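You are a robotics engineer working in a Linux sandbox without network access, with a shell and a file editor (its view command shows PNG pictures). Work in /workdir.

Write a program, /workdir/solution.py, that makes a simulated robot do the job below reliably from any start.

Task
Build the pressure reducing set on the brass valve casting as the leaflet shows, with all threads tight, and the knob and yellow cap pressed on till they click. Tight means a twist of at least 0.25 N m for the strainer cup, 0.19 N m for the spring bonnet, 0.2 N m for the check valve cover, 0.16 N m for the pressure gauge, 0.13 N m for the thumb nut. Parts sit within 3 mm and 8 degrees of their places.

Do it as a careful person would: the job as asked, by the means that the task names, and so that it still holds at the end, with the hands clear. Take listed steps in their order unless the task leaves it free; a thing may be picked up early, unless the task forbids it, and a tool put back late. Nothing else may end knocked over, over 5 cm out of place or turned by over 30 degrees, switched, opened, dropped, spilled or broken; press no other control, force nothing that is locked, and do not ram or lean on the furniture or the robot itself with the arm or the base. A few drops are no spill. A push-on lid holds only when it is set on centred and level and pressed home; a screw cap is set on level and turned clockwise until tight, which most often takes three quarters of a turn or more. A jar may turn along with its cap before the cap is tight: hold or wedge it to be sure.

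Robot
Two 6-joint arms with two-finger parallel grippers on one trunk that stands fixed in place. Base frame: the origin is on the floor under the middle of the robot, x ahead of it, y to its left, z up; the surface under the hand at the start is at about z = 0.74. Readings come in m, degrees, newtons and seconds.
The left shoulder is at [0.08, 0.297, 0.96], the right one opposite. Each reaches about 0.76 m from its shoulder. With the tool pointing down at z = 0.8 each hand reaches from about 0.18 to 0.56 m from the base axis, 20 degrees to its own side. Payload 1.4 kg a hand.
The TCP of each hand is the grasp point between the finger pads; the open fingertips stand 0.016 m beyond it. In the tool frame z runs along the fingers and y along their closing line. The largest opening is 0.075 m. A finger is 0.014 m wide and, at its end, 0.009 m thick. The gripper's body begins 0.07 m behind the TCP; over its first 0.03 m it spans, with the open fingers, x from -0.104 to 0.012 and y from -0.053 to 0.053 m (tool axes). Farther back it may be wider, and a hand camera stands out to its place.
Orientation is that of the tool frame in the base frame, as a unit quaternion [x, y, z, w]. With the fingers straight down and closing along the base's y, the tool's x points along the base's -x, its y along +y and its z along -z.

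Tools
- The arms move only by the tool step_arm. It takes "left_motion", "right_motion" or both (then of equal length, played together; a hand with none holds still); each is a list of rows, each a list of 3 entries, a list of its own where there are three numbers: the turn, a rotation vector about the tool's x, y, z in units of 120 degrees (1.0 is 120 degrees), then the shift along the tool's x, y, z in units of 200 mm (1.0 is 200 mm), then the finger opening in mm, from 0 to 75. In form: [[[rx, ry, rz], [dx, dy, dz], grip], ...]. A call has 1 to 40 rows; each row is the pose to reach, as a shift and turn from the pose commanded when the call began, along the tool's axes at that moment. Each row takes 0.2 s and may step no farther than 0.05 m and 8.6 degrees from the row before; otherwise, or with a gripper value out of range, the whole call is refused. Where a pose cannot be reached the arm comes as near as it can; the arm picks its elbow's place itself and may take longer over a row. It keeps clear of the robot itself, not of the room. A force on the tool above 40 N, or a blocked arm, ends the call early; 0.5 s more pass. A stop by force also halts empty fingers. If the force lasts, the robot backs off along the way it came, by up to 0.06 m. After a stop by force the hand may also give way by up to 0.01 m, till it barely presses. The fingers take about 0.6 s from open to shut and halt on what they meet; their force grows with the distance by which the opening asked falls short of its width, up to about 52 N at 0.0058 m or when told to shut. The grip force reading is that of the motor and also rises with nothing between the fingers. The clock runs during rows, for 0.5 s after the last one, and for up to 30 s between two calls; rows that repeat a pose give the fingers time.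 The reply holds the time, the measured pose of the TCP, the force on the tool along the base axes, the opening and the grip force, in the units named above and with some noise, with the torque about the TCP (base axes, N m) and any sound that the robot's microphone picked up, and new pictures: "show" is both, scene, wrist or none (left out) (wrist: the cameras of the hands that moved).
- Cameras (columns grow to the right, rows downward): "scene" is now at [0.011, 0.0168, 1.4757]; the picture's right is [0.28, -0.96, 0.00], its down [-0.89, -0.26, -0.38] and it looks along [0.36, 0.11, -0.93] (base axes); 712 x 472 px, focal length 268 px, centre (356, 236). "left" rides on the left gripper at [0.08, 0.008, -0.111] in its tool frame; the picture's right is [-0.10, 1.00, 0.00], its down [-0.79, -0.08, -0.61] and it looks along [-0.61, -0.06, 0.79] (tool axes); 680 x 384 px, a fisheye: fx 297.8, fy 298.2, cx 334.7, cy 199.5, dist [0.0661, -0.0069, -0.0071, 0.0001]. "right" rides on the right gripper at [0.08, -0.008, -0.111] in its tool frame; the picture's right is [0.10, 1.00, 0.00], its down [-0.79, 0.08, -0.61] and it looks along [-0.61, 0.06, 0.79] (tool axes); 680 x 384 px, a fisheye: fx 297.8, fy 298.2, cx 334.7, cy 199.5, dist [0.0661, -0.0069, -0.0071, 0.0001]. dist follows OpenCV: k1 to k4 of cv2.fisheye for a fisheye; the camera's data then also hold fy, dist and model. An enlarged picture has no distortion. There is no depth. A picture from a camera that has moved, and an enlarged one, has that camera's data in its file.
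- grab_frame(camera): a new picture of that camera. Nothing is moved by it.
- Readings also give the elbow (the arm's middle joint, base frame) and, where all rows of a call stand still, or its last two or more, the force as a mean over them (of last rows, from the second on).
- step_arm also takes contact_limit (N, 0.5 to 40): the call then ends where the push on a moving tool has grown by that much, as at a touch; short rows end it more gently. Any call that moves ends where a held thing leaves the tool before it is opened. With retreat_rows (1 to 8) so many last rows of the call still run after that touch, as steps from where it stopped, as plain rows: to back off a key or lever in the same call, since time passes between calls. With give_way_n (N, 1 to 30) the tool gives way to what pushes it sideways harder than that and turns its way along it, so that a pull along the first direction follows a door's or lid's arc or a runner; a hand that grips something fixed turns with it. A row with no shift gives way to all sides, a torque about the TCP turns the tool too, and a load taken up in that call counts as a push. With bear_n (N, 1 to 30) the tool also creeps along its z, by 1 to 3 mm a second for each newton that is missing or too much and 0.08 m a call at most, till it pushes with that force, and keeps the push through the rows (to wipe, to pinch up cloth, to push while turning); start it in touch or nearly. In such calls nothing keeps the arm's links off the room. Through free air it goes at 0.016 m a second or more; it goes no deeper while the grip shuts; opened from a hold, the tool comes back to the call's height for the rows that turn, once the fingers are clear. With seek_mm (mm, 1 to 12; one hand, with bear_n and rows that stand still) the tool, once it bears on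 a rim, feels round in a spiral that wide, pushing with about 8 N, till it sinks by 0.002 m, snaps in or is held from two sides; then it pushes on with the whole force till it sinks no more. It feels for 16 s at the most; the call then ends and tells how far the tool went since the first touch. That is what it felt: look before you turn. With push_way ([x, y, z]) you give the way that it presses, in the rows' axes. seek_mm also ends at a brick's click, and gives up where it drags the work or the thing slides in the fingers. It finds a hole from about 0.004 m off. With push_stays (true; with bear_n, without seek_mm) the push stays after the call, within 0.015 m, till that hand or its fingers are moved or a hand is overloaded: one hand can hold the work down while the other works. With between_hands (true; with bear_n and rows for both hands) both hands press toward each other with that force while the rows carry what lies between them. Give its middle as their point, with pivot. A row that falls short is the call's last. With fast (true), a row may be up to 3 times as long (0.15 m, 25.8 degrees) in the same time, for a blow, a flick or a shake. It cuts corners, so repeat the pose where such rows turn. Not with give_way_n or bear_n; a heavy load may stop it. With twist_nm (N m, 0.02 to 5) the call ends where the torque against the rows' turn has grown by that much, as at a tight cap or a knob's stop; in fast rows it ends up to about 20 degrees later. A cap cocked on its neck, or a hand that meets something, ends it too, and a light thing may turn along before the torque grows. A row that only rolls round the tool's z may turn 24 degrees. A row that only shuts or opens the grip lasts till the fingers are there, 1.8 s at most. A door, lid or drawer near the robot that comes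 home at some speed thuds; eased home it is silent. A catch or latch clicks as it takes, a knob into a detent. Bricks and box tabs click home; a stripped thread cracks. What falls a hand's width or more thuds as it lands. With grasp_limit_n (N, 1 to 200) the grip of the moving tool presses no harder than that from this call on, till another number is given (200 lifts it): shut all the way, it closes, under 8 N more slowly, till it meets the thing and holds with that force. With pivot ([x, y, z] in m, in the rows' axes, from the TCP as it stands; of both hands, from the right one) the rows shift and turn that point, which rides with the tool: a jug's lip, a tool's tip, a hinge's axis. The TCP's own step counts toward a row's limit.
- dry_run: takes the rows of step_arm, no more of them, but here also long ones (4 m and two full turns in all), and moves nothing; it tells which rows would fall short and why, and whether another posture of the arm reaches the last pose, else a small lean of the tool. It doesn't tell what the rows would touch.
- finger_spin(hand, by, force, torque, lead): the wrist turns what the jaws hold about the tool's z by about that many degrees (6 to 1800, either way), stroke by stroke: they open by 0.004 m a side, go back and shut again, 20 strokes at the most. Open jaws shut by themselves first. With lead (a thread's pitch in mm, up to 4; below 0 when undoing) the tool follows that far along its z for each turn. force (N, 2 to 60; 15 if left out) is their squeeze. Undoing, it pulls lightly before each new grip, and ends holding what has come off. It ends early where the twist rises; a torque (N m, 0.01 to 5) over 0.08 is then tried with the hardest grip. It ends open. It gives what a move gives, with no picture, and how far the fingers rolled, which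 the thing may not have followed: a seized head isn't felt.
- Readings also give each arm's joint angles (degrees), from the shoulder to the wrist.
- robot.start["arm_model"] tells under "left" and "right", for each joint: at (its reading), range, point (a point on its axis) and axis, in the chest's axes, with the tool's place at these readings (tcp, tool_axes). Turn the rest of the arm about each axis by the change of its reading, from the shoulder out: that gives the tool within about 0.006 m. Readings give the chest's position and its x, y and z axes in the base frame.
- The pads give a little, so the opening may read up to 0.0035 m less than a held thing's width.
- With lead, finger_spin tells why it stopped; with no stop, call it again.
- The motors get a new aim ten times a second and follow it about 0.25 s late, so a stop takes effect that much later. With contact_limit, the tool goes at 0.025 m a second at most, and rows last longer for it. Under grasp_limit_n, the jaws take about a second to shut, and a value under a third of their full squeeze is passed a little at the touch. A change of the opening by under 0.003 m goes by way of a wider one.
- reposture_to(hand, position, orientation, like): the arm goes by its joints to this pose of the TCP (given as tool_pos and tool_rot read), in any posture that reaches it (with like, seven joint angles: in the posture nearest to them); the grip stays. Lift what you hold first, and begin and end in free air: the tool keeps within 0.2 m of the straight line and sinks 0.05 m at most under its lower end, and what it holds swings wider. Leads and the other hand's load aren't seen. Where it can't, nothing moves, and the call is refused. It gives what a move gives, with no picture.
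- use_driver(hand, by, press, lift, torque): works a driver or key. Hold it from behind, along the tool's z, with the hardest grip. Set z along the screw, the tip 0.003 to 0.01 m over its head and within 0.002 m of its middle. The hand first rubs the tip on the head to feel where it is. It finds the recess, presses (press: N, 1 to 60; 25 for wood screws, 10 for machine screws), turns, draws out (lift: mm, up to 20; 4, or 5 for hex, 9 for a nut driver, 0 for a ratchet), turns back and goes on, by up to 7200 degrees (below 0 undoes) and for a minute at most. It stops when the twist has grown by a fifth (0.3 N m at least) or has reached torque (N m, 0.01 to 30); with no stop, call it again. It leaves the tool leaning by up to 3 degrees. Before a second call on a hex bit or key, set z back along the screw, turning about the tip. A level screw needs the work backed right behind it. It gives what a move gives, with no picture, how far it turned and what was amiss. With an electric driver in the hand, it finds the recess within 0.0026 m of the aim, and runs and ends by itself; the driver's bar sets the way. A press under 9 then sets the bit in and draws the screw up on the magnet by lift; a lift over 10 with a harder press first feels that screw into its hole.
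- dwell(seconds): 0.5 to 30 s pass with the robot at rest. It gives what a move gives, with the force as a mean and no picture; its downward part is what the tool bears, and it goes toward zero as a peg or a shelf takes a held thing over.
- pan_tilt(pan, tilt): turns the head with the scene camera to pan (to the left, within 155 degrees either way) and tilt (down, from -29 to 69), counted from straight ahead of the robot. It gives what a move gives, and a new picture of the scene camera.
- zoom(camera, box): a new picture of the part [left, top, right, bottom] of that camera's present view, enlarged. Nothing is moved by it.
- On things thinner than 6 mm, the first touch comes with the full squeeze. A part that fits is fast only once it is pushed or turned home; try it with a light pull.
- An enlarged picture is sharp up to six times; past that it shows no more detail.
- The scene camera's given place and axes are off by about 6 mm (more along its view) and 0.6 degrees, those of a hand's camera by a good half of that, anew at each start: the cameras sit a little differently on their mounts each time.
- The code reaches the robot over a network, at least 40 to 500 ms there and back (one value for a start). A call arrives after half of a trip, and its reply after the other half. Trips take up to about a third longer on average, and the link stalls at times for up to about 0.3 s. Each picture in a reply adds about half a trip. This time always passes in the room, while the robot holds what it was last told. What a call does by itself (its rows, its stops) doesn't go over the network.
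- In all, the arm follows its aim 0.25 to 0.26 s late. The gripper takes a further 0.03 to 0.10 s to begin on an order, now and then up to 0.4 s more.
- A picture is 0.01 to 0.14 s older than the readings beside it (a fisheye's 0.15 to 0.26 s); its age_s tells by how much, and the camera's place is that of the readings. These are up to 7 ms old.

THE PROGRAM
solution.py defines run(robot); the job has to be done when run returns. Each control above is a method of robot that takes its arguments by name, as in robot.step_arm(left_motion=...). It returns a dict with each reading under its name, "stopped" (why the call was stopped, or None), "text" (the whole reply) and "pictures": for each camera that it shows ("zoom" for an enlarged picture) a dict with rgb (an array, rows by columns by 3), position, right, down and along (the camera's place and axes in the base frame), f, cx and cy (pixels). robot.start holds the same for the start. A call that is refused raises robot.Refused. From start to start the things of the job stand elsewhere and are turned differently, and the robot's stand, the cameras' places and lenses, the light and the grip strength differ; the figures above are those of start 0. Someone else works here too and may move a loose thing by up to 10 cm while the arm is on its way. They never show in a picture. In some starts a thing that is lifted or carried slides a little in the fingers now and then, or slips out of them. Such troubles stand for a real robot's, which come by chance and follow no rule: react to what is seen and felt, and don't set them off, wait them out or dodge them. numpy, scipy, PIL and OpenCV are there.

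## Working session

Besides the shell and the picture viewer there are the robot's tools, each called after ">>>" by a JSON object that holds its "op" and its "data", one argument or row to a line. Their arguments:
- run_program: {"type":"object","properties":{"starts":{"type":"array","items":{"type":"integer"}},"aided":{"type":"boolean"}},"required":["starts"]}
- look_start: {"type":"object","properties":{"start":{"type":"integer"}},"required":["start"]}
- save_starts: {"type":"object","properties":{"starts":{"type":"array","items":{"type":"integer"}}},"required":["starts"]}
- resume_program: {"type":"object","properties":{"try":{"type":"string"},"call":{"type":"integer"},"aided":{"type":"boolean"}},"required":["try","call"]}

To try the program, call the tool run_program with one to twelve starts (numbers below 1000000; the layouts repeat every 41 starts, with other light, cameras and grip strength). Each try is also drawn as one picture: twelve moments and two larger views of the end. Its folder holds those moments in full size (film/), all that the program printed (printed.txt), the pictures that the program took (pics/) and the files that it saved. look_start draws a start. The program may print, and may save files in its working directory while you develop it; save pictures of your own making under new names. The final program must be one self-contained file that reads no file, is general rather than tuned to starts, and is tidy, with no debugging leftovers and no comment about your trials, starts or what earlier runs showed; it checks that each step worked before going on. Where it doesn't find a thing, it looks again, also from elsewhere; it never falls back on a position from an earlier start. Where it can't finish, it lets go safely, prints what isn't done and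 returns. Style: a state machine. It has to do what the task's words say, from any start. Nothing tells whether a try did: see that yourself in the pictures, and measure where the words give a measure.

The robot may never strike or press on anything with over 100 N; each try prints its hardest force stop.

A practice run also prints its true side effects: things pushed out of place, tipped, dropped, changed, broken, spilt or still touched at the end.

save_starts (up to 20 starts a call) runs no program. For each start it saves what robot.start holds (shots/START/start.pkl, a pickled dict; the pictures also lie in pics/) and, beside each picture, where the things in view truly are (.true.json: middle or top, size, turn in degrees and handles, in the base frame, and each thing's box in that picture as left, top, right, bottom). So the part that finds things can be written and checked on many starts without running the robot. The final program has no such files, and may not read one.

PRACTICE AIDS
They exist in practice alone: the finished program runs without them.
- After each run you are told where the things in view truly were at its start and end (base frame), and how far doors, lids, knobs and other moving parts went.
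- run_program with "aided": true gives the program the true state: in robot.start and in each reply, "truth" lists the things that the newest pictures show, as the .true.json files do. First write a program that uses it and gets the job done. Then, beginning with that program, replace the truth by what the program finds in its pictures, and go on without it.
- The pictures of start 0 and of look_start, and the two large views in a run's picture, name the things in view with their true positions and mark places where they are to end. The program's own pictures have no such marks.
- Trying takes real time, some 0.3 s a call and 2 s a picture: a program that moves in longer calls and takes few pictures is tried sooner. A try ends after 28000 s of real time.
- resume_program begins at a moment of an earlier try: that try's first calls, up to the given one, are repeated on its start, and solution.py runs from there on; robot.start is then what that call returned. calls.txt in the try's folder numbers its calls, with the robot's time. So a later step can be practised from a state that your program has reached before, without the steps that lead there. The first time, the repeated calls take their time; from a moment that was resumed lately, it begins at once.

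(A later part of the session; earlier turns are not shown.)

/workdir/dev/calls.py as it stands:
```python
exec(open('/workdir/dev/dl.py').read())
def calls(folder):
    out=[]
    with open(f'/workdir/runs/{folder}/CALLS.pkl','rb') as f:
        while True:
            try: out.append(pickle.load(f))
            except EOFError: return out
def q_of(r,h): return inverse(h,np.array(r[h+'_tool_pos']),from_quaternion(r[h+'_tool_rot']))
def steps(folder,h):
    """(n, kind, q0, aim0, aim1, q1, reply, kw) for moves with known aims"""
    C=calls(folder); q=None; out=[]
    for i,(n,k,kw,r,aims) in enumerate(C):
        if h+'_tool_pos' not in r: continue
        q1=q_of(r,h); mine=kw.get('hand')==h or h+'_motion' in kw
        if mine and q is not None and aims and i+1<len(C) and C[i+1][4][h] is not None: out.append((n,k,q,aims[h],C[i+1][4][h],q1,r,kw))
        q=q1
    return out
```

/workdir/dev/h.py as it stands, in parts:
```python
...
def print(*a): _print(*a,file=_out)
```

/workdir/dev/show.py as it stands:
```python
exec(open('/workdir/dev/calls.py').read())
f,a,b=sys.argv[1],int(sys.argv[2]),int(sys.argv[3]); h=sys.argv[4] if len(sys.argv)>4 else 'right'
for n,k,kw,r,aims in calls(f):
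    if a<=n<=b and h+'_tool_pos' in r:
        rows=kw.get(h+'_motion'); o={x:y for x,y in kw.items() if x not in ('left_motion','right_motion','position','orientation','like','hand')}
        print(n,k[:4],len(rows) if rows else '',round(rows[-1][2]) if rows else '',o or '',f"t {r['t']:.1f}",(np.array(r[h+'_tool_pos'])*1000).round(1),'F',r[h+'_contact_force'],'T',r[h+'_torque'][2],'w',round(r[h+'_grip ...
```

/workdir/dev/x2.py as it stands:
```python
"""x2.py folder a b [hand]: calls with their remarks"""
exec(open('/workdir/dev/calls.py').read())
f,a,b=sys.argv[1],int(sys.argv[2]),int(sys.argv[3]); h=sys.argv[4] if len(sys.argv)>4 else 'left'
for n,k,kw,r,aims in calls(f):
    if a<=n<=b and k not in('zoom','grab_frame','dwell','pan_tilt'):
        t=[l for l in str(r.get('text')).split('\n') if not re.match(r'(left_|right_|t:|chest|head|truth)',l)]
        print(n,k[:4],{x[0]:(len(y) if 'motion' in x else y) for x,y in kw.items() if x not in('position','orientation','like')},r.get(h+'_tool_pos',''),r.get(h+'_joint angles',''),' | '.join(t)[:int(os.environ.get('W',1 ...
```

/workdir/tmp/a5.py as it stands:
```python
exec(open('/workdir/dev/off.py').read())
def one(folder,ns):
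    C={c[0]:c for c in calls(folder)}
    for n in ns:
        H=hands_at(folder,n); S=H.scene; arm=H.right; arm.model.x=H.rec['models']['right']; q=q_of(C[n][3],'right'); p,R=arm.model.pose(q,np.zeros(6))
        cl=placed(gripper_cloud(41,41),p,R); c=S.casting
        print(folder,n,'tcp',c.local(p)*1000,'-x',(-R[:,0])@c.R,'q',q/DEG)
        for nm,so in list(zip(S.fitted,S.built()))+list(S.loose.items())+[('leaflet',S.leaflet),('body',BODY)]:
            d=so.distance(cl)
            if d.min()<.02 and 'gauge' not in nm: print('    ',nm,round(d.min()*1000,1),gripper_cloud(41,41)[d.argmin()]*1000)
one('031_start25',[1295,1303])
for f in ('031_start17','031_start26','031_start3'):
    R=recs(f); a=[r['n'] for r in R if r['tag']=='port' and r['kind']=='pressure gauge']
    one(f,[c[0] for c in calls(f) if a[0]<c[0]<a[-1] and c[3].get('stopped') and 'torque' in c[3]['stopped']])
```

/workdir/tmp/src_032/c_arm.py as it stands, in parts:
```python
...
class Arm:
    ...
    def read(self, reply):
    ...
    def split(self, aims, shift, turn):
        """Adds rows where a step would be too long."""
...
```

```bash
cd /workdir && awk '/== strainer cup/,/== reducer cart/' runs/032_start34/OUT.txt | cut -c1-420; awk '/== strainer cup/,/== reducer cart/' runs/032_start40/OUT.txt | cut -c1-420
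```

```text
== strainer cup t 480
  look l strainer cup mat 1 c0.85 s0.85 [0.78] moved [ 0.34  1.05 -0.03] tilt 0 None n 316
    closed at [ 0.42 -0.05  0.16]
  pick l strainer cup c 0.5 lean 0 at [0.5  0.36] w 39/37.2 ok True t 499
  put [0.41 0.01 0.75] q 0
  look r strainer cup mat 1 c0.71 s0.68 [0.78] moved [ 0.79  0.08 -0.01] tilt 0 None n 339
    closed at [-0.4  -0.48  0.52]
  pick r strainer cup c 1.4 lean 0 at [0.41 0.01] w 39/37.1 ok True t 534
    yaw -5 span -120 120 d 388
    held [0.61] d [-2.82 -0.43 -0.04] axis [ 3.07 -0.42]
    port mat 1 [0.5] moved [-0.16 -0.  ] -0.0
    enter True L[ 0.2  0.2 99.3] S[ 1.  -0.4 64.9] L[ 0.7 -0.2 57.8] S[ 0.7  0.7 50.4]  start 50 n 373
    fasten True 119 239 239 239 173 [ 6 1 6 5 7 8 3 5 8 11 8 8 9 9 11 ]False 1062 [ 6 10 18 16 17 17 15 22 24 24 23 25 22 23 18 22 28 26 29 34 30 34 32 45 37 37 28 ]False 1104 [ -10 12 18 10 18 17 17 18 15 32 28 20 30 26 24 26 33 33 34 35 33 38 38 43 45 47 49 48 ]True 1147 [ -1.6 -38.6  40.5] F 2
    port mat 1 f0.00 [0.04, 0.16, 0.17, 0.16, 0.16, 0.13] moved [0. 0.] 0.0
!! check the casting is not where it was seen t 792 n 484 None
Setback in check: the casting is not where it was seen
SURVEY t 816 missing [] casting [ 473.57 -343.08] 50 sh 0.53 tilted {'setting knob': 40, 'coil spring': 44} mem 354
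    yaw -10 span -120 120 d 386
    port mat 1 f0.54 [0.4, 0.46, 0.32, 0.31, 0.36, 0.35] moved [ 1.57 -0.59] 0.3
    SEEN dz -0.2 tilt 1 sh 0.74 TRUE None  t 836 n 512
== reducer cartridge t 836
== strainer cup t 278
  look l strainer cup mat 1 c0.63 s0.63 [0.54] moved [0.84 0.38 0.16] tilt 93 None n 220
    closed at [-0.47  0.14  0.11]
  pick l strainer cup c 1.4 lean -96 at [0.51 0.15] w 39/36.9 ok True t 300
    held [0.42, 0.43, 0.37, 0.42, 0.25, 0.31, 0.23, 0.22] d [ 0.49 -0.32 -0.02] axis [-56.99   0.14]
  put [ 0.39 -0.02  0.78] q 1
  look r strainer cup mat 0 c0.22 s0.27 [0.47] moved [ 5.06  7.55 -1.1 ] tilt 92 None n 248
  pick r strainer cup c 8.0 lean 48 at [ 0.37 -0.05] w 39/54.7 ok False t 329
  look r strainer cup mat 0 c0.31 s0.40 [0.46] moved [ 1.79  0.87 -0.  ] tilt 93 None n 253
    closed at [-0.79 -1.03  0.45]
  pick r strainer cup c 6.9 lean 42 at [ 0.37 -0.04] w 39/41.8 ok True t 348
    held [0.35, 0.45] d [ 2.24 -0.16 -0.1 ] axis [38.64 -0.44]
  put [ 0.47 -0.43  0.74] q 0
  look r strainer cup mat 1 c0.20 s0.97 [0.75] moved [0.07 5.81 0.21] tilt 0 None n 279
    closed at [-0.67  0.16  0.28]
  pick r strainer cup c 0.9 lean 0 at [ 0.47 -0.43] w 39/36.6 ok True t 380
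    yaw -0 span -120 125 d 287
    held [0.69] d [-0.89 -0.13 -0.  ] axis [0.75 0.01]
    port mat 1 [0.47] moved [0.15 0.05] 0.0
    enter True L[ 0.2  0.4 98.9] S[ 0.4  0.4 64.2] L[ 0.5 -0.1 57.8] S[ 1.2 -0.2 50.4]  start 50 n 310
    fasten False 120 245 245 245 155 [ 9 9 10 8 12 5 8 10 10 7 9 10 9 10 ]False 1060 [ 7 7 9 10 13 20 24 26 36 38 38 37 41 40 32 31 35 25 25 27 26 21 29 27 30 31 28 31 28 ]False 1102 [-0.2  0.5 43.8] F -1
!! fit the strainer cup slipped out of the fingers t 556 n 386 None
Setback in fit: the strainer cup slipped out of the fingers
SURVEY t 576 missing [] casting [ 319.15 -359.46] -100 sh 0.51 tilted {'thumb nut': 17} mem 366
    yaw -5 span -120 125 d 269
    port mat 1 [0.54] moved [0.71 0.21] 0.1
    SEEN dz 1.7 tilt 0 sh 0.82 TRUE None  t 590 n 416
    RETAKE
    closed at [-0.09 -0.14  0.47]
    fasten True [ 11 29 47 49 50 49 51 ]True 1108 [ 0.7 -0.8 46.9] F 2
    port mat 1 [0.46] moved [ 0.27 -0.29] -0.3
    SEEN dz 1.4 tilt 0 sh 0.80 TRUE None  t 625 n 444
== reducer cartridge t 625
```

```bash
cd /workdir && awk '/== spring bonnet/,/== stop lever/' runs/032_start35/OUT.txt | cut -c1-330 | grep -v "^Setback"; grep -n "40 N\|force" runs/032_start35/calls.txt | head -5 | cut -c1-200
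```

```text
== spring bonnet t 925
  look l spring bonnet mat 1 c0.95 s0.95 [0.83] moved [ 0.25  0.04 -0.02] tilt 0 None n 815
    closed at [2.41 0.02 2.09]
  pick l spring bonnet c 0.2 lean 0 at [0.48 0.31] w 37/35.9 ok True t 941
  put [ 0.36 -0.04  0.75] q 0
  look r spring bonnet mat 1 c1.02 s1.00 [0.87] moved [-0.63  0.17  0.32] tilt 0 None n 842
    closed at [-0.68  0.23 -0.41]
  pick r spring bonnet c 0.6 lean 0 at [ 0.36 -0.04] w 37/35.7 ok True t 970
    yaw 50 span -175 65 d 358
    held [0.76] d [-0.11  0.28 -0.  ] axis [0.36 0.  ]
    port mat 1 [0.51] moved [-0.15  0.14] 0.2
    enter True L[ -0.3   0.3 111.6] S[-0.9  0.  73.9] L[ 0.7  0.2 68.5] S[ 0.2 -0.1 59.3] E[-1.  -0.1 57.7] start 58 n 875
    fasten True 174 239 239 145! 5! 80! [ 7 9 5 4 3 10 7 9 10 7 9 9 7 9 8 ]False 935 75 [ 8 6 7 7 9 7 21 43 64 ]True 1032 [ -1 6 7 7 8 8 5 7 7 8 13 15 23 25 28 26 29 29 34 32 36 38 40 36 35 57 ]True 1093 [ 3.4 -0.4 51.6] F 2
    port mat 1 f0.57 [0.18, 0.58] moved [-0.19 -1.62] -12.3
    SEEN dz 2.1 tilt 0 sh 0.86 TRUE None  t 1174 n 974
== setting knob t 1174
  look r setting knob mat 1 c0.95 s0.95 [0.92, 0.54] moved [-0.15  0.46  0.01] tilt 0 None n 981
    closed at [-0.76 -0.02  0.8 ]
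  pick r setting knob c 0.9 lean 0 at [ 0.28 -0.13] w 34/32.4 ok True t 1188
    yaw -5 span -120 120 d 358
    held [0.85] d [-0.05 -0.07 -0.  ] axis [0.39 0.01]
    port mat 1 [0.49] moved [0.77 0.11] 0.1
    enter True L[ -0.4   0.1 128. ] S[  0.2   0.2 116.9]  start 118 n 1006
    fasten True [  0.6   0.1 115.4] F 9
    port mat 1 [0.49] moved [-0.29  0.09] 0.0
    SEEN dz 0.8 tilt 0 sh 0.91 TRUE None  t 1217 n 1017
== fibre washer t 1217
  look r fibre washer mat 1 c0.71 [0.91] moved [-1.06  0.81  0.03] tilt 0 None n 1023
    closed at [-0.6  -1.23 -1.51]
  pick r fibre washer c 1.4 lean 0 at [0.42 0.01] w 33/31.3 ok True t 1234
    yaw 65 span -15 60 d 350
    held [0.62, 0.4, 0.32, 0.79] d [-1.32  0.39  0.  ] axis [0.2  0.16]
    port mat 1 [0.67] moved [-0.14 -0.21] 0.0
    enter True L[ 0.6  0.2 64.9] S[ 0.2 -0.  50.4]  start 50 n 1047
    port mat 1 [0.56] moved [0.11 0.04] -0.0
    SEEN dz 1.6 tilt 1 sh 0.88 TRUE None  t 1257 n 1057
== check valve t 1257
  look r check valve mat 1 c1.03 s1.03 [0.91] moved [ 0.13  0.03 -0.06] tilt 0 None n 1063
    closed at [0.72 0.46 1.24]
  pick r check valve c 1.5 lean 0 at [ 0.55 -0.23] w 14/12.5 ok True t 1273
    yaw 50 span -10 75 d 350
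    held [0.88] d [ 0.12  0.19 -0.01] axis [1.46 0.02]
    port mat 1 [0.5] moved [-0.08  0.26] 0.1
    enter True L[ 0.3  0.1 64.2] S[-0.6  0.2 37.8]  start 40 n 1095
    port mat 1 [0.55] moved [0.14 0.13] -0.0
    SEEN dz 0.3 tilt 0 sh 0.89 TRUE None  t 1304 n 1106
== check valve cover t 1304
  look r check valve cover mat 1 c0.62 s0.62 [0.81] moved [ 0.53 -0.17 -0.05] tilt 0 None n 1112
    closed at [-0.43 -0.19  1.93]
  pick r check valve cover c 1.7 lean 0 at [ 0.56 -0.19] w 33/31.2 ok True t 1322
    yaw 115 span -70 10 d 350
    held [0.51] d [ 2.1   0.14 -0.01] axis [-1.78  0.09]
    port mat 1 [0.63] moved [ 0.13 -0.68] 0.0
    enter False L[ 0.2 -0.2 73.6] S[ 0.  -0.1 71.4] L[-0.3 -0.2 65.3] S[ 1.4 -2.3 63.2] E[ 2.1 -4.  61.9] start 58 n 1146
    held [0.45] d [2.92 0.05 0.7 ] axis [-3.79  0.13]
    port mat 1 [0.64] moved [0.75 0.5 ] -0.3
    enter False L[-0.1  0.1 76.3] S[-2.  -0.4 68.1] L[ 0.6  0.3 65.6] S[ 1.4  0.4 64.9] E[-0.6  2.4 64.3] start 58 n 1179
    held [0.44, 0.7] d [ 1.5  -0.03  2.36] axis [0.25 0.04]
    port mat 1 [0.65] moved [-0.05 -0.04] 0.0
    enter False L[-0.3  0.1 74.8] S[-2.8 -0.7 69.3] L[-0.7 -0.2 65.9] S[-0.6 -0.7 65.1] E[ 2.6 -3.5 60.2] start 58 n 1208
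    held [0.4, 0.71] d [0.45 0.08 2.43] axis [3.13 0.29]
    port mat 1 [0.59] moved [0.3  0.52] 0.0
    enter False L[ 0.6  0.2 76. ] S[-2.7 -0.8 68.4] L[ 0.5  0.1 65.8] S[-0.3 -1.  60.3] E[-0.9 -0.3 60.1] start 58 n 1244
    held [0.45] d [ 1.78  0.19 -0.03] axis [-3.96  0.02]
    port mat 1 f0.42 [0.32, 0.57] moved [-5.33  1.89] 2.4
    enter False L[ 0.1 -0.  76.3] S[-2.  -0.5 69.6] L[-0.3 -1.5 66.8] S[-0.1 -1.4 66.5] E[ 1.7 -1.2 62.2] start 58 n 1279
    held [0.4, 0.54] d [1.98 0.08 3.27] axis [-2.75  0.23]
    port mat 1 [0.65] moved [ 0.26 -0.52] -0.1
    enter True L[ 0.5  0.3 77.1] S[-2.4 -0.5 67.3] L[ 1.2  0.1 65.1] S[-0.3 -0.3 62.2] E[ 1.  -0.7 58.7] start 58 n 1326
    fasten True -9 78 80 80 80 80 80 80 80 80 80 80 80 15! [ 3 26 33 39 40 46 41 34 21 22 24 32 31 30 29 12 0 -7 29 40 40 55 ]True 1006 [ 26 52 61 ]True 1007 [ 4.6 -0.5 55.5] F 0
    port mat 1 f0.55 [0.24, 0.56] moved [2.65 2.67] -1.2
    SEEN dz 0.0 tilt 1 sh 0.79 TRUE None  t 1757 n 1438
== test point cap t 1757
  look l test point cap mat 1 c0.95 s1.19 [0.81, 0.62] moved [-1.25  0.76  0.01] tilt 0 None n 1443
    closed at [-1.1  -0.13 -1.62]
  pick l test point cap c 4.1 lean -24 at [0.63 0.21] w 16/15.0 ok True t 1774
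    held [0.85] d [-0.49  0.08 -0.11] axis [-24.74   0.03]
  put [ 0.37 -0.04  0.75] q 0
  look r test point cap mat 1 c0.91 s0.94 [0.83, 0.51] moved [ 0.41  0.02 -0.01] tilt 0 None n 1473
    closed at [-0.38  0.07 -0.33]
  pick r test point cap c 0.9 lean 0 at [ 0.37 -0.04] w 16/14.6 ok True t 1807
    yaw 85 span -10 40 d 347
    held [0.83] d [ 0.54  0.34 -0.  ] axis [-0.82  0.09]
    port mat 1 [0.65] moved [-0.39 -0.26] -0.0
    enter True L[-0.1 -0.1 57.6] S[-0.8 -0.1 47.6]  start 47 n 1497
    fasten True [-0.1 -0.1 43.1] F 14
    port mat 1 [0.6] moved [0.16 0.78] 0.1
    SEEN dz 1.4 tilt 1 sh 0.86 TRUE None  t 1833 n 1509
== pressure gauge t 1833
  look r pressure gauge mat 1 c0.90 s0.90 [0.83] moved [-0.03  0.02  0.23] tilt 0 None n 1515
    closed at [-0.86 -0.48 -0.32]
  pick r pressure gauge c 0.9 lean 0 at [ 0.38 -0.11] w 41/38.9 ok True t 1847
    yaw 60 span -100 75 d 349
!! fit the pressure gauge slipped out of the fingers t 1851 n 1524 None
SURVEY t 1866 missing [] casting [ 416.64 -332.37] 99 sh 0.45 tilted {'pressure gauge': 61} mem 372
  look r pressure gauge mat 1 c0.35 s0.38 [0.7] moved [1.06 0.26 0.06] tilt 58 None n 1550
    closed at [-0.03  0.2   1.04]
  pick r pressure gauge c 5.8 lean -48 at [ 0.42 -0.11] w 41/39.3 ok True t 1887
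    held [0.52] d [ 1.6  -0.18 -0.1 ] axis [-43.21   0.11]
  put [ 0.48 -0.14  0.74] q 0
  look r pressure gauge mat 1 c0.93 s0.93 [0.82] moved [-1.73  0.48  0.3 ] tilt 0 None n 1576
    closed at [ 0.14  0.18 -0.34]
  pick r pressure gauge c 1.0 lean 0 at [ 0.48 -0.14] w 41/39.5 ok True t 1918
    yaw 60 span -100 75 d 349
    held [0.92] d [-0.68  0.33 -0.  ] axis [-0.15 -0.07]
    port mat 1 [0.62] moved [-0.27  0.83] 0.1
    enter True L[-0.3  0.  53.6] S[ 0.3  0.3 43.1]  start 44 n 1608
    fasten True 100 175 175 175 175 175 35 [ 6 7 3 6 11 6 5 4 7 9 4 8 10 17 18 16 23 19 24 24 31 30 28 31 29 35 36 33 33 51 ]True 1081 [ 2.4  1.9 39.8] F 2
    port mat 1 [0.65] moved [0.4  0.73] -0.3
    SEEN dz 0.9 tilt 0 sh 0.97 TRUE None  t 2066 n 1683
== stop lever t 2066
```

```bash
cd /workdir && python3 dev/show.py 032_start34 412 482 right | cut -c1-130 | awk 'NR%3==1' | sed "s/step 3 0 //"; echo; python3 dev/show.py 032_start40 350 386 right | cut -c1-150 | awk 'NR%3==1 || NR>32'| sed "s/step 3 0 //"; python3 dev/x2.py 032_start35 1 2000 | grep -i "40 N\|force" | head -5 | cut -c1-250
```

```text
412 repo    t 682.6 [ 446.2 -358.3  836.6] F [-0.4, 0.2, -0.1] T 0.02 w 37.0 51.7 roll 98.3  
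415 repo    t 689.3 [ 441.1 -360.   838.6] F [4.1, 0.7, -0.6] T 0.01 w 47.0 0.0 roll -114.1  
418 step 6 0 {'bear_n': 22.5} t 694.3 [ 442.6 -360.8  836.8] F [-1.4, 3.4, 18.2] T 0.04 w 37.7 53.2 roll -114.5  
421 {'bear_n': 22.5} t 698.8 [ 442.7 -360.5  835.9] F [-8.0, 5.5, 22.2] T 0.18 w 37.7 52.5 roll -108.5  
424 {'bear_n': 22.5} t 703.3 [ 442.8 -360.6  835.8] F [-5.4, 6.0, 24.2] T 0.17 w 37.7 52.9 roll -104.2  
427 {'bear_n': 22.5} t 707.8 [ 443.  -361.4  835.8] F [-5.1, 4.9, 22.8] T 0.24 w 38.0 52.8 roll -97.4  
430 {'bear_n': 22.5} t 712.3 [ 443.8 -363.2  835.9] F [-5.0, 4.2, 22.6] T 0.25 w 37.9 52.9 roll -93.1  
433 {'bear_n': 22.5} t 716.8 [ 443.9 -364.6  835.5] F [-4.1, 5.2, 22.9] T 0.18 w 38.4 53.4 roll -89.1  
436 {'bear_n': 22.5} t 721.4 [ 444.6 -366.5  835.3] F [-4.8, 5.0, 23.9] T 0.26 w 38.2 52.8 roll -84.7  
439 {'bear_n': 22.5} t 725.9 [ 444.6 -367.9  835.1] F [-4.3, 4.1, 23.4] T 0.3 w 38.6 53.0 roll -80.5  
442 {'bear_n': 22.5} t 730.4 [ 445.  -369.1  834.6] F [-5.6, 4.4, 22.9] T 0.45 w 38.5 53.1 roll -76.6  
445 {'bear_n': 22.5} t 734.8 [ 444.7 -370.7  834.2] F [-2.1, 3.7, 22.7] T 0.28 w 38.7 53.4 roll -72.2  
448 {'bear_n': 22.5} t 739.6 [ 444.9 -371.5  834.8] F [-2.7, 4.2, 18.7] T -0.1 w 38.7 53.0 roll -72.2  
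451 {'bear_n': 22.5} t 744.2 [ 444.7 -373.6  834.1] F [-1.4, 5.4, 22.8] T 0.1 w 39.0 54.2 roll -67.0  
454 {'bear_n': 22.5} t 748.8 [ 443.9 -376.4  833.4] F [-2.2, 5.5, 23.9] T 0.17 w 38.9 53.0 roll -61.4  
457 {'bear_n': 22.5} t 753.2 [ 443.4 -379.2  833. ] F [-3.9, 4.6, 23.0] T 0.32 w 39.2 53.4 roll -55.2  
460 {'bear_n': 22.5} t 757.7 [ 442.4 -381.1  832.9] F [-2.0, 2.8, 25.2] T 0.3 w 39.6 52.7 roll -51.4  
463 {'bear_n': 22.5} t 762.3 [ 442.1 -382.6  832.6] F [-1.8, 2.9, 23.4] T 0.26 w 39.8 53.2 roll -47.6  
466 {'bear_n': 22.5} t 766.8 [ 441.2 -383.9  832.2] F [-0.3, 3.1, 24.0] T 0.34 w 39.8 53.0 roll -44.0  
469 {'bear_n': 22.5} t 771.4 [ 440.2 -385.2  832.1] F [-1.1, 1.5, 24.4] T 0.38 w 40.0 52.7 roll -40.0  
472 {'bear_n': 22.5} t 776.0 [ 439.7 -386.4  831.8] F [-2.9, 0.4, 23.9] T 0.45 w 39.9 53.0 roll -36.5  
475 {'bear_n': 22.5} t 780.4 [ 438.5 -387.7  831.7] F [-1.3, -0.6, 23.8] T 0.48 w 40.2 53.2 roll -32.8  
478 step 2 46  t 784.3 [ 437.9 -387.4  834.4] F [-0.3, -0.3, -1.0] T -0.01 w 46.0 0.0 roll -33.0  
481 dwel   {'seconds': 0.5} t 789.1 [ 438.5 -387.5  890.4] F [-1.7, 0.3, -2.0] T 0.0 w 75.0 0.1 roll -33.0  

350 {'bear_n': 22.5} t 507.5 [ 345.1 -278.3  836.7] F [-0.9, -3.9, 24.3] T 0.07 w 37.5 56.7 roll 71.0  
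353 {'bear_n': 22.5} t 511.6 [ 345.3 -277.8  836.4] F [-2.2, -5.3, 24.6] T 0.1 w 37.5 55.7 roll 79.3  
356 {'bear_n': 22.5} t 515.7 [ 345.5 -277.5  836.2] F [-3.5, -5.1, 24.6] T 0.24 w 37.5 56.2 roll 87.7  
359 {'bear_n': 22.5} t 520.0 [ 345.7 -277.2  836.2] F [-3.9, -5.8, 23.6] T 0.38 w 37.5 55.3 roll 91.9  
362 {'bear_n': 22.5} t 524.1 [ 346.3 -276.4  835.9] F [-4.8, -4.4, 23.8] T 0.41 w 37.5 55.9 roll 96.2  
365 {'bear_n': 22.5} t 528.1 [ 347.2 -274.3  835.8] F [-6.1, -5.3, 24.2] T 0.31 w 37.5 56.2 roll 100.3  
368 {'bear_n': 22.5} t 532.2 [ 348.9 -271.3  835.6] F [-6.4, -4.9, 23.8] T 0.25 w 37.5 55.5 roll 106.0  
371 {'bear_n': 22.5} t 536.3 [ 350.8 -268.9  835.3] F [-6.7, -3.2, 24.1] T 0.21 w 37.8 55.8 roll 110.4  
374 {'bear_n': 22.5} t 540.1 [ 352.  -268.1  835.1] F [-5.9, -1.9, 23.3] T 0.3 w 37.8 56.0 roll 113.3  
377 {'bear_n': 22.5} t 542.9 [ 351.8 -269.4  835.3] F [-5.5, -0.7, 22.6] T 0.31 w 37.8 56.0 roll 113.6  
380 step 1 47  t 546.1 [ 352.4 -268.4  837. ] F [0.5, 0.6, 0.6] T -0.01 w 46.3 0.1 roll 113.4  
382 repo    t 551.3 [ 361.6 -259.8  840.2] F [0.9, 7.2, 2.5] T -0.14 w 46.3 0.1 roll -116.8  
383 repo    t 552.3 [ 361.7 -260.   840. ] F [1.3, 6.7, 3.6] T -0.14 w 46.2 0.1 roll -116.7  
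384 repo    t 553.3 [ 362.5 -259.9  839.1] F [1.5, 7.1, 4.5] T -0.1 w 46.3 0.0 roll -116.8  
385 repo    t 554.3 [ 362.3 -260.7  838.9] F [3.7, 6.9, 0.4] T -0.13 w 46.3 0.1 roll -117.2  
386 step 1 0  t 555.6 [ 350.4 -279.9  835.4] F [0.5, 0.9, -0.7] T -0.01 w 0.2 42.7 roll -117.2  
151 step {'l': 3, 'c': 5} [0.3571, -0.0391, 0.7769] [49.2, 61.3, 0.0, 58.5, 60.2, 88.4, -9.9] left joints allow a turn about the tool's z of: [110.0, -130.0] | stopped in row 2 (left hand): the force on the tool changed by as much as was asked;
214 step {'l': 3, 'c': 5} [0.3562, -0.0384, 0.7965] [47.7, 60.7, 0.0, 55.2, 64.9, 88.2, 4.0] left joints allow a turn about the tool's z of: [120.0, -110.0] | stopped in row 2 (left hand): the force on the tool changed by as much as was asked;
287 step {'l': 4, 'c': 5} [0.3585, -0.0382, 0.7972] [47.6, 60.3, 0.0, 55.8, 64.1, 88.4, 4.0] left joints allow a turn about the tool's z of: [120.0, -110.0] | stopped in row 3 (left hand): the force on the tool changed by as much as was asked;
429 step {'r': 3, 'c': 5} [0.3024, 0.3608, 0.9693] [-12.2, 4.6, 0.0, 102.2, 73.2, 89.8, -11.1] right joints allow a turn about the tool's z of: [100.0, -140.0] | stopped in row 2 (right hand): the force on the tool changed by as much as was aske
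526 step {'l': 3, 'c': 5} [0.3561, -0.0381, 0.7824] [47.8, 61.3, 0.0, 57.3, 61.8, 88.4, 4.1] left joints allow a turn about the tool's z of: [120.0, -110.0] | stopped in row 2 (left hand): the force on the tool changed by as much as was asked;Traceback (most recent call last):
  File "/workdir/dev/x2.py", line 7, in <module>
    print(n,k[:4],{x[0]:(len(y) if 'motion' in x else y) for x,y in kw.items() if x not in('position','orientation','like')},r.get(h+'_tool_pos',''),r.get(h+'_joint angles',''),' | '.join(t)[:int(os.environ.get('W',150))])
    ~~~~~^^^^^^^^^^^^^^^^^^^^^^^^^^^^^^^^^^^^^^^^^^^^^^^^^^^^^^^^^^^^^^^^^^^^^^^^^^^^^^^^^^^^^^^^^^^^^^^^^^^^^^^^^^^^^^^^^^^^^^^^^^^^^^^^^^^^^^^^^^^^^^^^^^^^^^^^^^^^^^^^^^^^^^^^^^^^^^^^^^^^^^^^^^^^^^^^^^^^^^^^^^^^^^^^^^^^^
BrokenPipeError: [Errno 32] Broken pipe
```

```bash
cd /workdir && cat > tmp/a7.py <<'E'
exec(open('/workdir/dev/calls.py').read())
for f in sorted(glob.glob(f'/workdir/runs/{sys.argv[1]}_start*')):
    f=os.path.basename(f); F=[]
    for n,k,kw,r,*_ in calls(f):
        s=r.get('stopped')
        if s and 'as much as' not in s and 'amount asked' not in s: print(f,n,k,{a:b for a,b in kw.items() if 'motion' not in a and a not in('position','orientation','like')},s[:150],r.get('right_tool_pos'))
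        if r.get('heard'): F.append((n,str(r['heard'])[:30]))
    print(f,'heard',[x for x in F if 'snap' not in x[1]])
E
python3 tmp/a7.py 032 | cut -c1-330
cat > tmp/a8.py <<'E'
exec(open('/workdir/tmp/a5.py').read().split("one('031_start25'")[0].replace("'gauge' not in nm","True").replace('41,41','37,37'))
f='032_start35'
one(f,[c[0] for c in calls(f) if 875<c[0]<974 and c[3].get('stopped') and 'torque' in c[3]['stopped']]+[920])
E
python3 tmp/a8.py; python3 dev/show.py 032_start35 886 925 right | cut -c1-140 | grep -v "^9[01][0-9] step 3" 
```

```text
032_start30 heard []
032_start31 heard []
032_start32 632 step_arm {'bear_n': 8, 'seek_mm': 8, 'push_way': [0.009221290894559763, -0.004159041154982706, 0.9999488337764633]} stopped in row 3 (right hand): it sank and bears again, or is held from two sides; the commanded pose is now the measured one [0.4458, -0.2443, 0.8346]
032_start32 1070 reposture_to {'hand': 'right'} stopped (right hand): the held thing left the tool; the commanded pose is now the measured one [0.333, -0.3224, 0.7859]
032_start32 heard []
032_start33 heard []
032_start34 heard []
032_start35 1145 step_arm {} stopped in row 3 (right hand): the force on the tool passed its limit at 40 N (the readings are from after the stop); the commanded pose is now the me [0.406, -0.2844, 0.8259]
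032_start35 1523 step_arm {} stopped in row 6 (right hand): the held thing left the tool; the commanded pose is now the measured one [0.3943, -0.2154, 0.8527]
032_start35 heard []
032_start36 595 step_arm {'bear_n': 8, 'seek_mm': 8, 'push_way': [-0.058783680992592624, -0.0027427072744685807, 0.9982669765176887]} stopped in row 3 (right hand): it sank and bears again, or is held from two sides; the commanded pose is now the measured one [0.3922, -0.1359, 0.8366]
032_start36 heard []
032_start37 544 step_arm {'bear_n': 8, 'seek_mm': 8, 'push_way': [-0.021774855294186452, -0.0029486012330054755, 0.9997585515651697]} stopped in row 3 (right hand): it sank and bears again, or is held from two sides; the commanded pose is now the measured one [0.3708, -0.3192, 0.8378]
032_start37 heard []
032_start38 857 step_arm {'bear_n': 8, 'seek_mm': 8, 'push_way': [-0.013991246504913797, -0.00046582046766318485, 0.9999020092151684]} stopped in row 3 (right hand): it sank and bears again, or is held from two sides; the commanded pose is now the measured one [0.4434, -0.3486, 0.8153]
032_start38 heard []
032_start39 heard []
032_start40 heard []
032_start70 1214 step_arm {'bear_n': 8, 'seek_mm': 8, 'push_way': [0.023906478473069398, -0.0018178508001904365, 0.999712546537996]} stopped in row 3 (right hand): it sank and bears again, or is held from two sides; the commanded pose is now the measured one [0.5068, -0.3542, 0.8106]
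032_start70 heard []
032_start35 894 tcp [  1.05  -1.61 109.38] -x [-0.77 -0.64  0.01] q [-7.78 33.92 91.09 56.88 -2.06 22.89]
     strainer mesh 18.0 [-20.1  -27.55   1.5 ]
     strainer cup 8.0 [-24.64 -27.9   -3.5 ]
     coil spring 5.3 [  3.9 -18.5  16.5]
     spring plate 4.9 [  3.58 -18.5   11.5 ]
032_start35 896 tcp [  1.62  -1.87 109.25] -x [-0.82 -0.57  0.01] q [-8.12 33.59 91.66 56.62 -2.13 27.19]
     strainer mesh 19.4 [-22.37 -27.72  -1.  ]
     strainer cup 9.2 [-24.64 -27.9   -3.5 ]
     coil spring 4.5 [  1.3 -18.5  16.5]
     spring plate 4.2 [  3.58 -18.5   11.5 ]
032_start35 898 tcp [  1.54   0.27 109.01] -x [-0.71  0.7   0.01] q [-11.68  23.17 107.89  50.84  -2.49 103.36]
     strainer mesh 17.6 [-20.1   27.55   1.5 ]
     strainer cup 7.8 [-22.37  27.72  -1.  ]
     coil spring 4.3 [  1.3 -18.5  16.5]
     spring plate 3.9 [  0.66 -18.5   11.5 ]
032_start35 920 tcp [  2.87   1.14 108.79] -x [ 0.67 -0.74 -0.01] q [  1.94  28.69  99.83  52.59  -3.9  -60.09]
     strainer cup 18.0 [  6.5  -26.85  11.5 ]
     coil spring 5.1 [ -1.13 -18.5   14.  ]
     spring plate 4.6 [ -1.99 -18.5    9.  ]
886 repo    t 1045.0 [ 411.4 -336.5  849.7] F [3.8, 1.0, -0.4] T -0.09 w 45.4 0.0 roll -112.8  
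887 repo    t 1045.8 [ 412.4 -338.   850.5] F [5.6, 1.3, -0.7] T -0.02 w 45.4 0.1 roll -112.9  
888 step 1 0  t 1047.5 [ 411.8 -339.2  851.2] F [0.7, 1.6, 0.0] T -0.04 w 35.4 51.5 roll -112.8  
889 step 33 0 {'twist_nm': 0.24} t 1057.7 [ 411.2 -334.3  846.9] F [2.5, -0.8, -0.3] T 0.08 w 35.4 50.7 roll 113.5  
890 step 1 45  t 1058.7 [ 411.4 -334.5  847.3] F [2.7, -0.5, -0.4] T 0.04 w 44.5 0.1 roll 114.4  
891 step 17 45 {'fast': True} t 1062.8 [ 412.4 -336.5  849.2] F [3.2, 0.7, 0.1] T -0.03 w 44.5 0.2 roll -112.9  
892 repo    t 1063.6 [ 412.4 -336.6  849.2] F [3.3, 1.4, 0.8] T -0.05 w 44.5 0.0 roll -112.9  
893 step 1 0  t 1064.6 [ 411.2 -337.6  849. ] F [3.3, 1.7, -0.8] T 0.0 w 35.5 50.8 roll -112.8  
894 step 33 0 {'twist_nm': 0.24} t 1071.7 [ 412.2 -336.9  848.3] F [-1.3, 1.6, 0.3] T -0.11 w 35.5 51.1 roll 22.8 stopped in row 22 (right h
895 repo    t 1072.6 [ 412.5 -336.6  848.2] F [0.1, -0.2, -0.4] T 0.04 w 35.5 51.3 roll 22.9  
896 step 13 0 {'twist_nm': 0.24} t 1073.6 [ 412.2 -336.2  848. ] F [-1.3, 1.7, 0.9] T -0.15 w 35.5 50.5 roll 27.2 stopped in row 3 (right ha
897 repo    t 1074.5 [ 412.6 -335.7  848. ] F [1.0, 0.8, 0.0] T 0.09 w 35.5 51.5 roll 27.4  
898 step 13 0 {'twist_nm': 0.24} t 1078.2 [ 410.1 -336.1  844.8] F [-3.1, 0.4, -0.2] T -0.08 w 35.5 50.3 roll 103.3 stopped in row 13 (right
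899 repo    t 1079.0 [ 410.2 -336.5  844.8] F [0.7, -1.2, 0.2] T 0.04 w 35.5 51.5 roll 103.5  
900 step 1 45  t 1080.0 [ 410.2 -336.5  844.8] F [0.7, 0.0, -0.1] T 0.01 w 45.2 0.0 roll 103.5  
901 step 16 45 {'fast': True} t 1083.8 [ 411.8 -336.4  847.6] F [4.2, 0.8, -0.8] T -0.02 w 45.2 0.1 roll -112.7  
902 repo    t 1084.6 [ 412.  -336.7  848.1] F [2.5, 0.9, -0.8] T -0.05 w 45.2 0.0 roll -112.7  
903 step 1 0  t 1086.1 [ 411.5 -337.3  848.1] F [3.4, 1.1, -0.1] T -0.08 w 35.6 50.9 roll -112.9  
904 step 6 0 {'bear_n': 17.1} t 1087.9 [ 411.6 -337.7  846.6] F [2.5, 3.3, 16.7] T -0.09 w 35.6 51.6 roll -113.0  
920 repo    t 1106.9 [ 410.7 -337.5  849.1] F [0.3, 0.6, 2.2] T -0.04 w 36.1 50.9 roll -60.1  
921 step 11 0 {'twist_nm': 0.24} t 1110.2 [ 411.7 -337.4  848.1] F [2.7, -0.4, 0.5] T 0.06 w 35.6 51.3 roll 7.0  
922 step 6 0 {'bear_n': 17.1} t 1112.0 [ 412.4 -337.7  846.7] F [6.9, 0.3, 13.2] T 0.05 w 35.6 50.9 roll 7.1  
923 step 3 0 {'bear_n': 17.1} t 1113.2 [ 412.5 -337.7  846.5] F [5.2, 1.5, 14.5] T 0.08 w 35.6 51.1 roll 8.5  
924 step 3 0 {'bear_n': 17.1} t 1114.4 [ 412.4 -337.8  846.2] F [4.7, -0.2, 16.9] T 0.06 w 35.6 50.8 roll 9.6  
925 step 3 0 {'bear_n': 17.1} t 1115.6 [ 412.8 -337.8  846.2] F [1.9, 0.5, 16.6] T 0.07 w 35.6 51.0 roll 13.4  
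```

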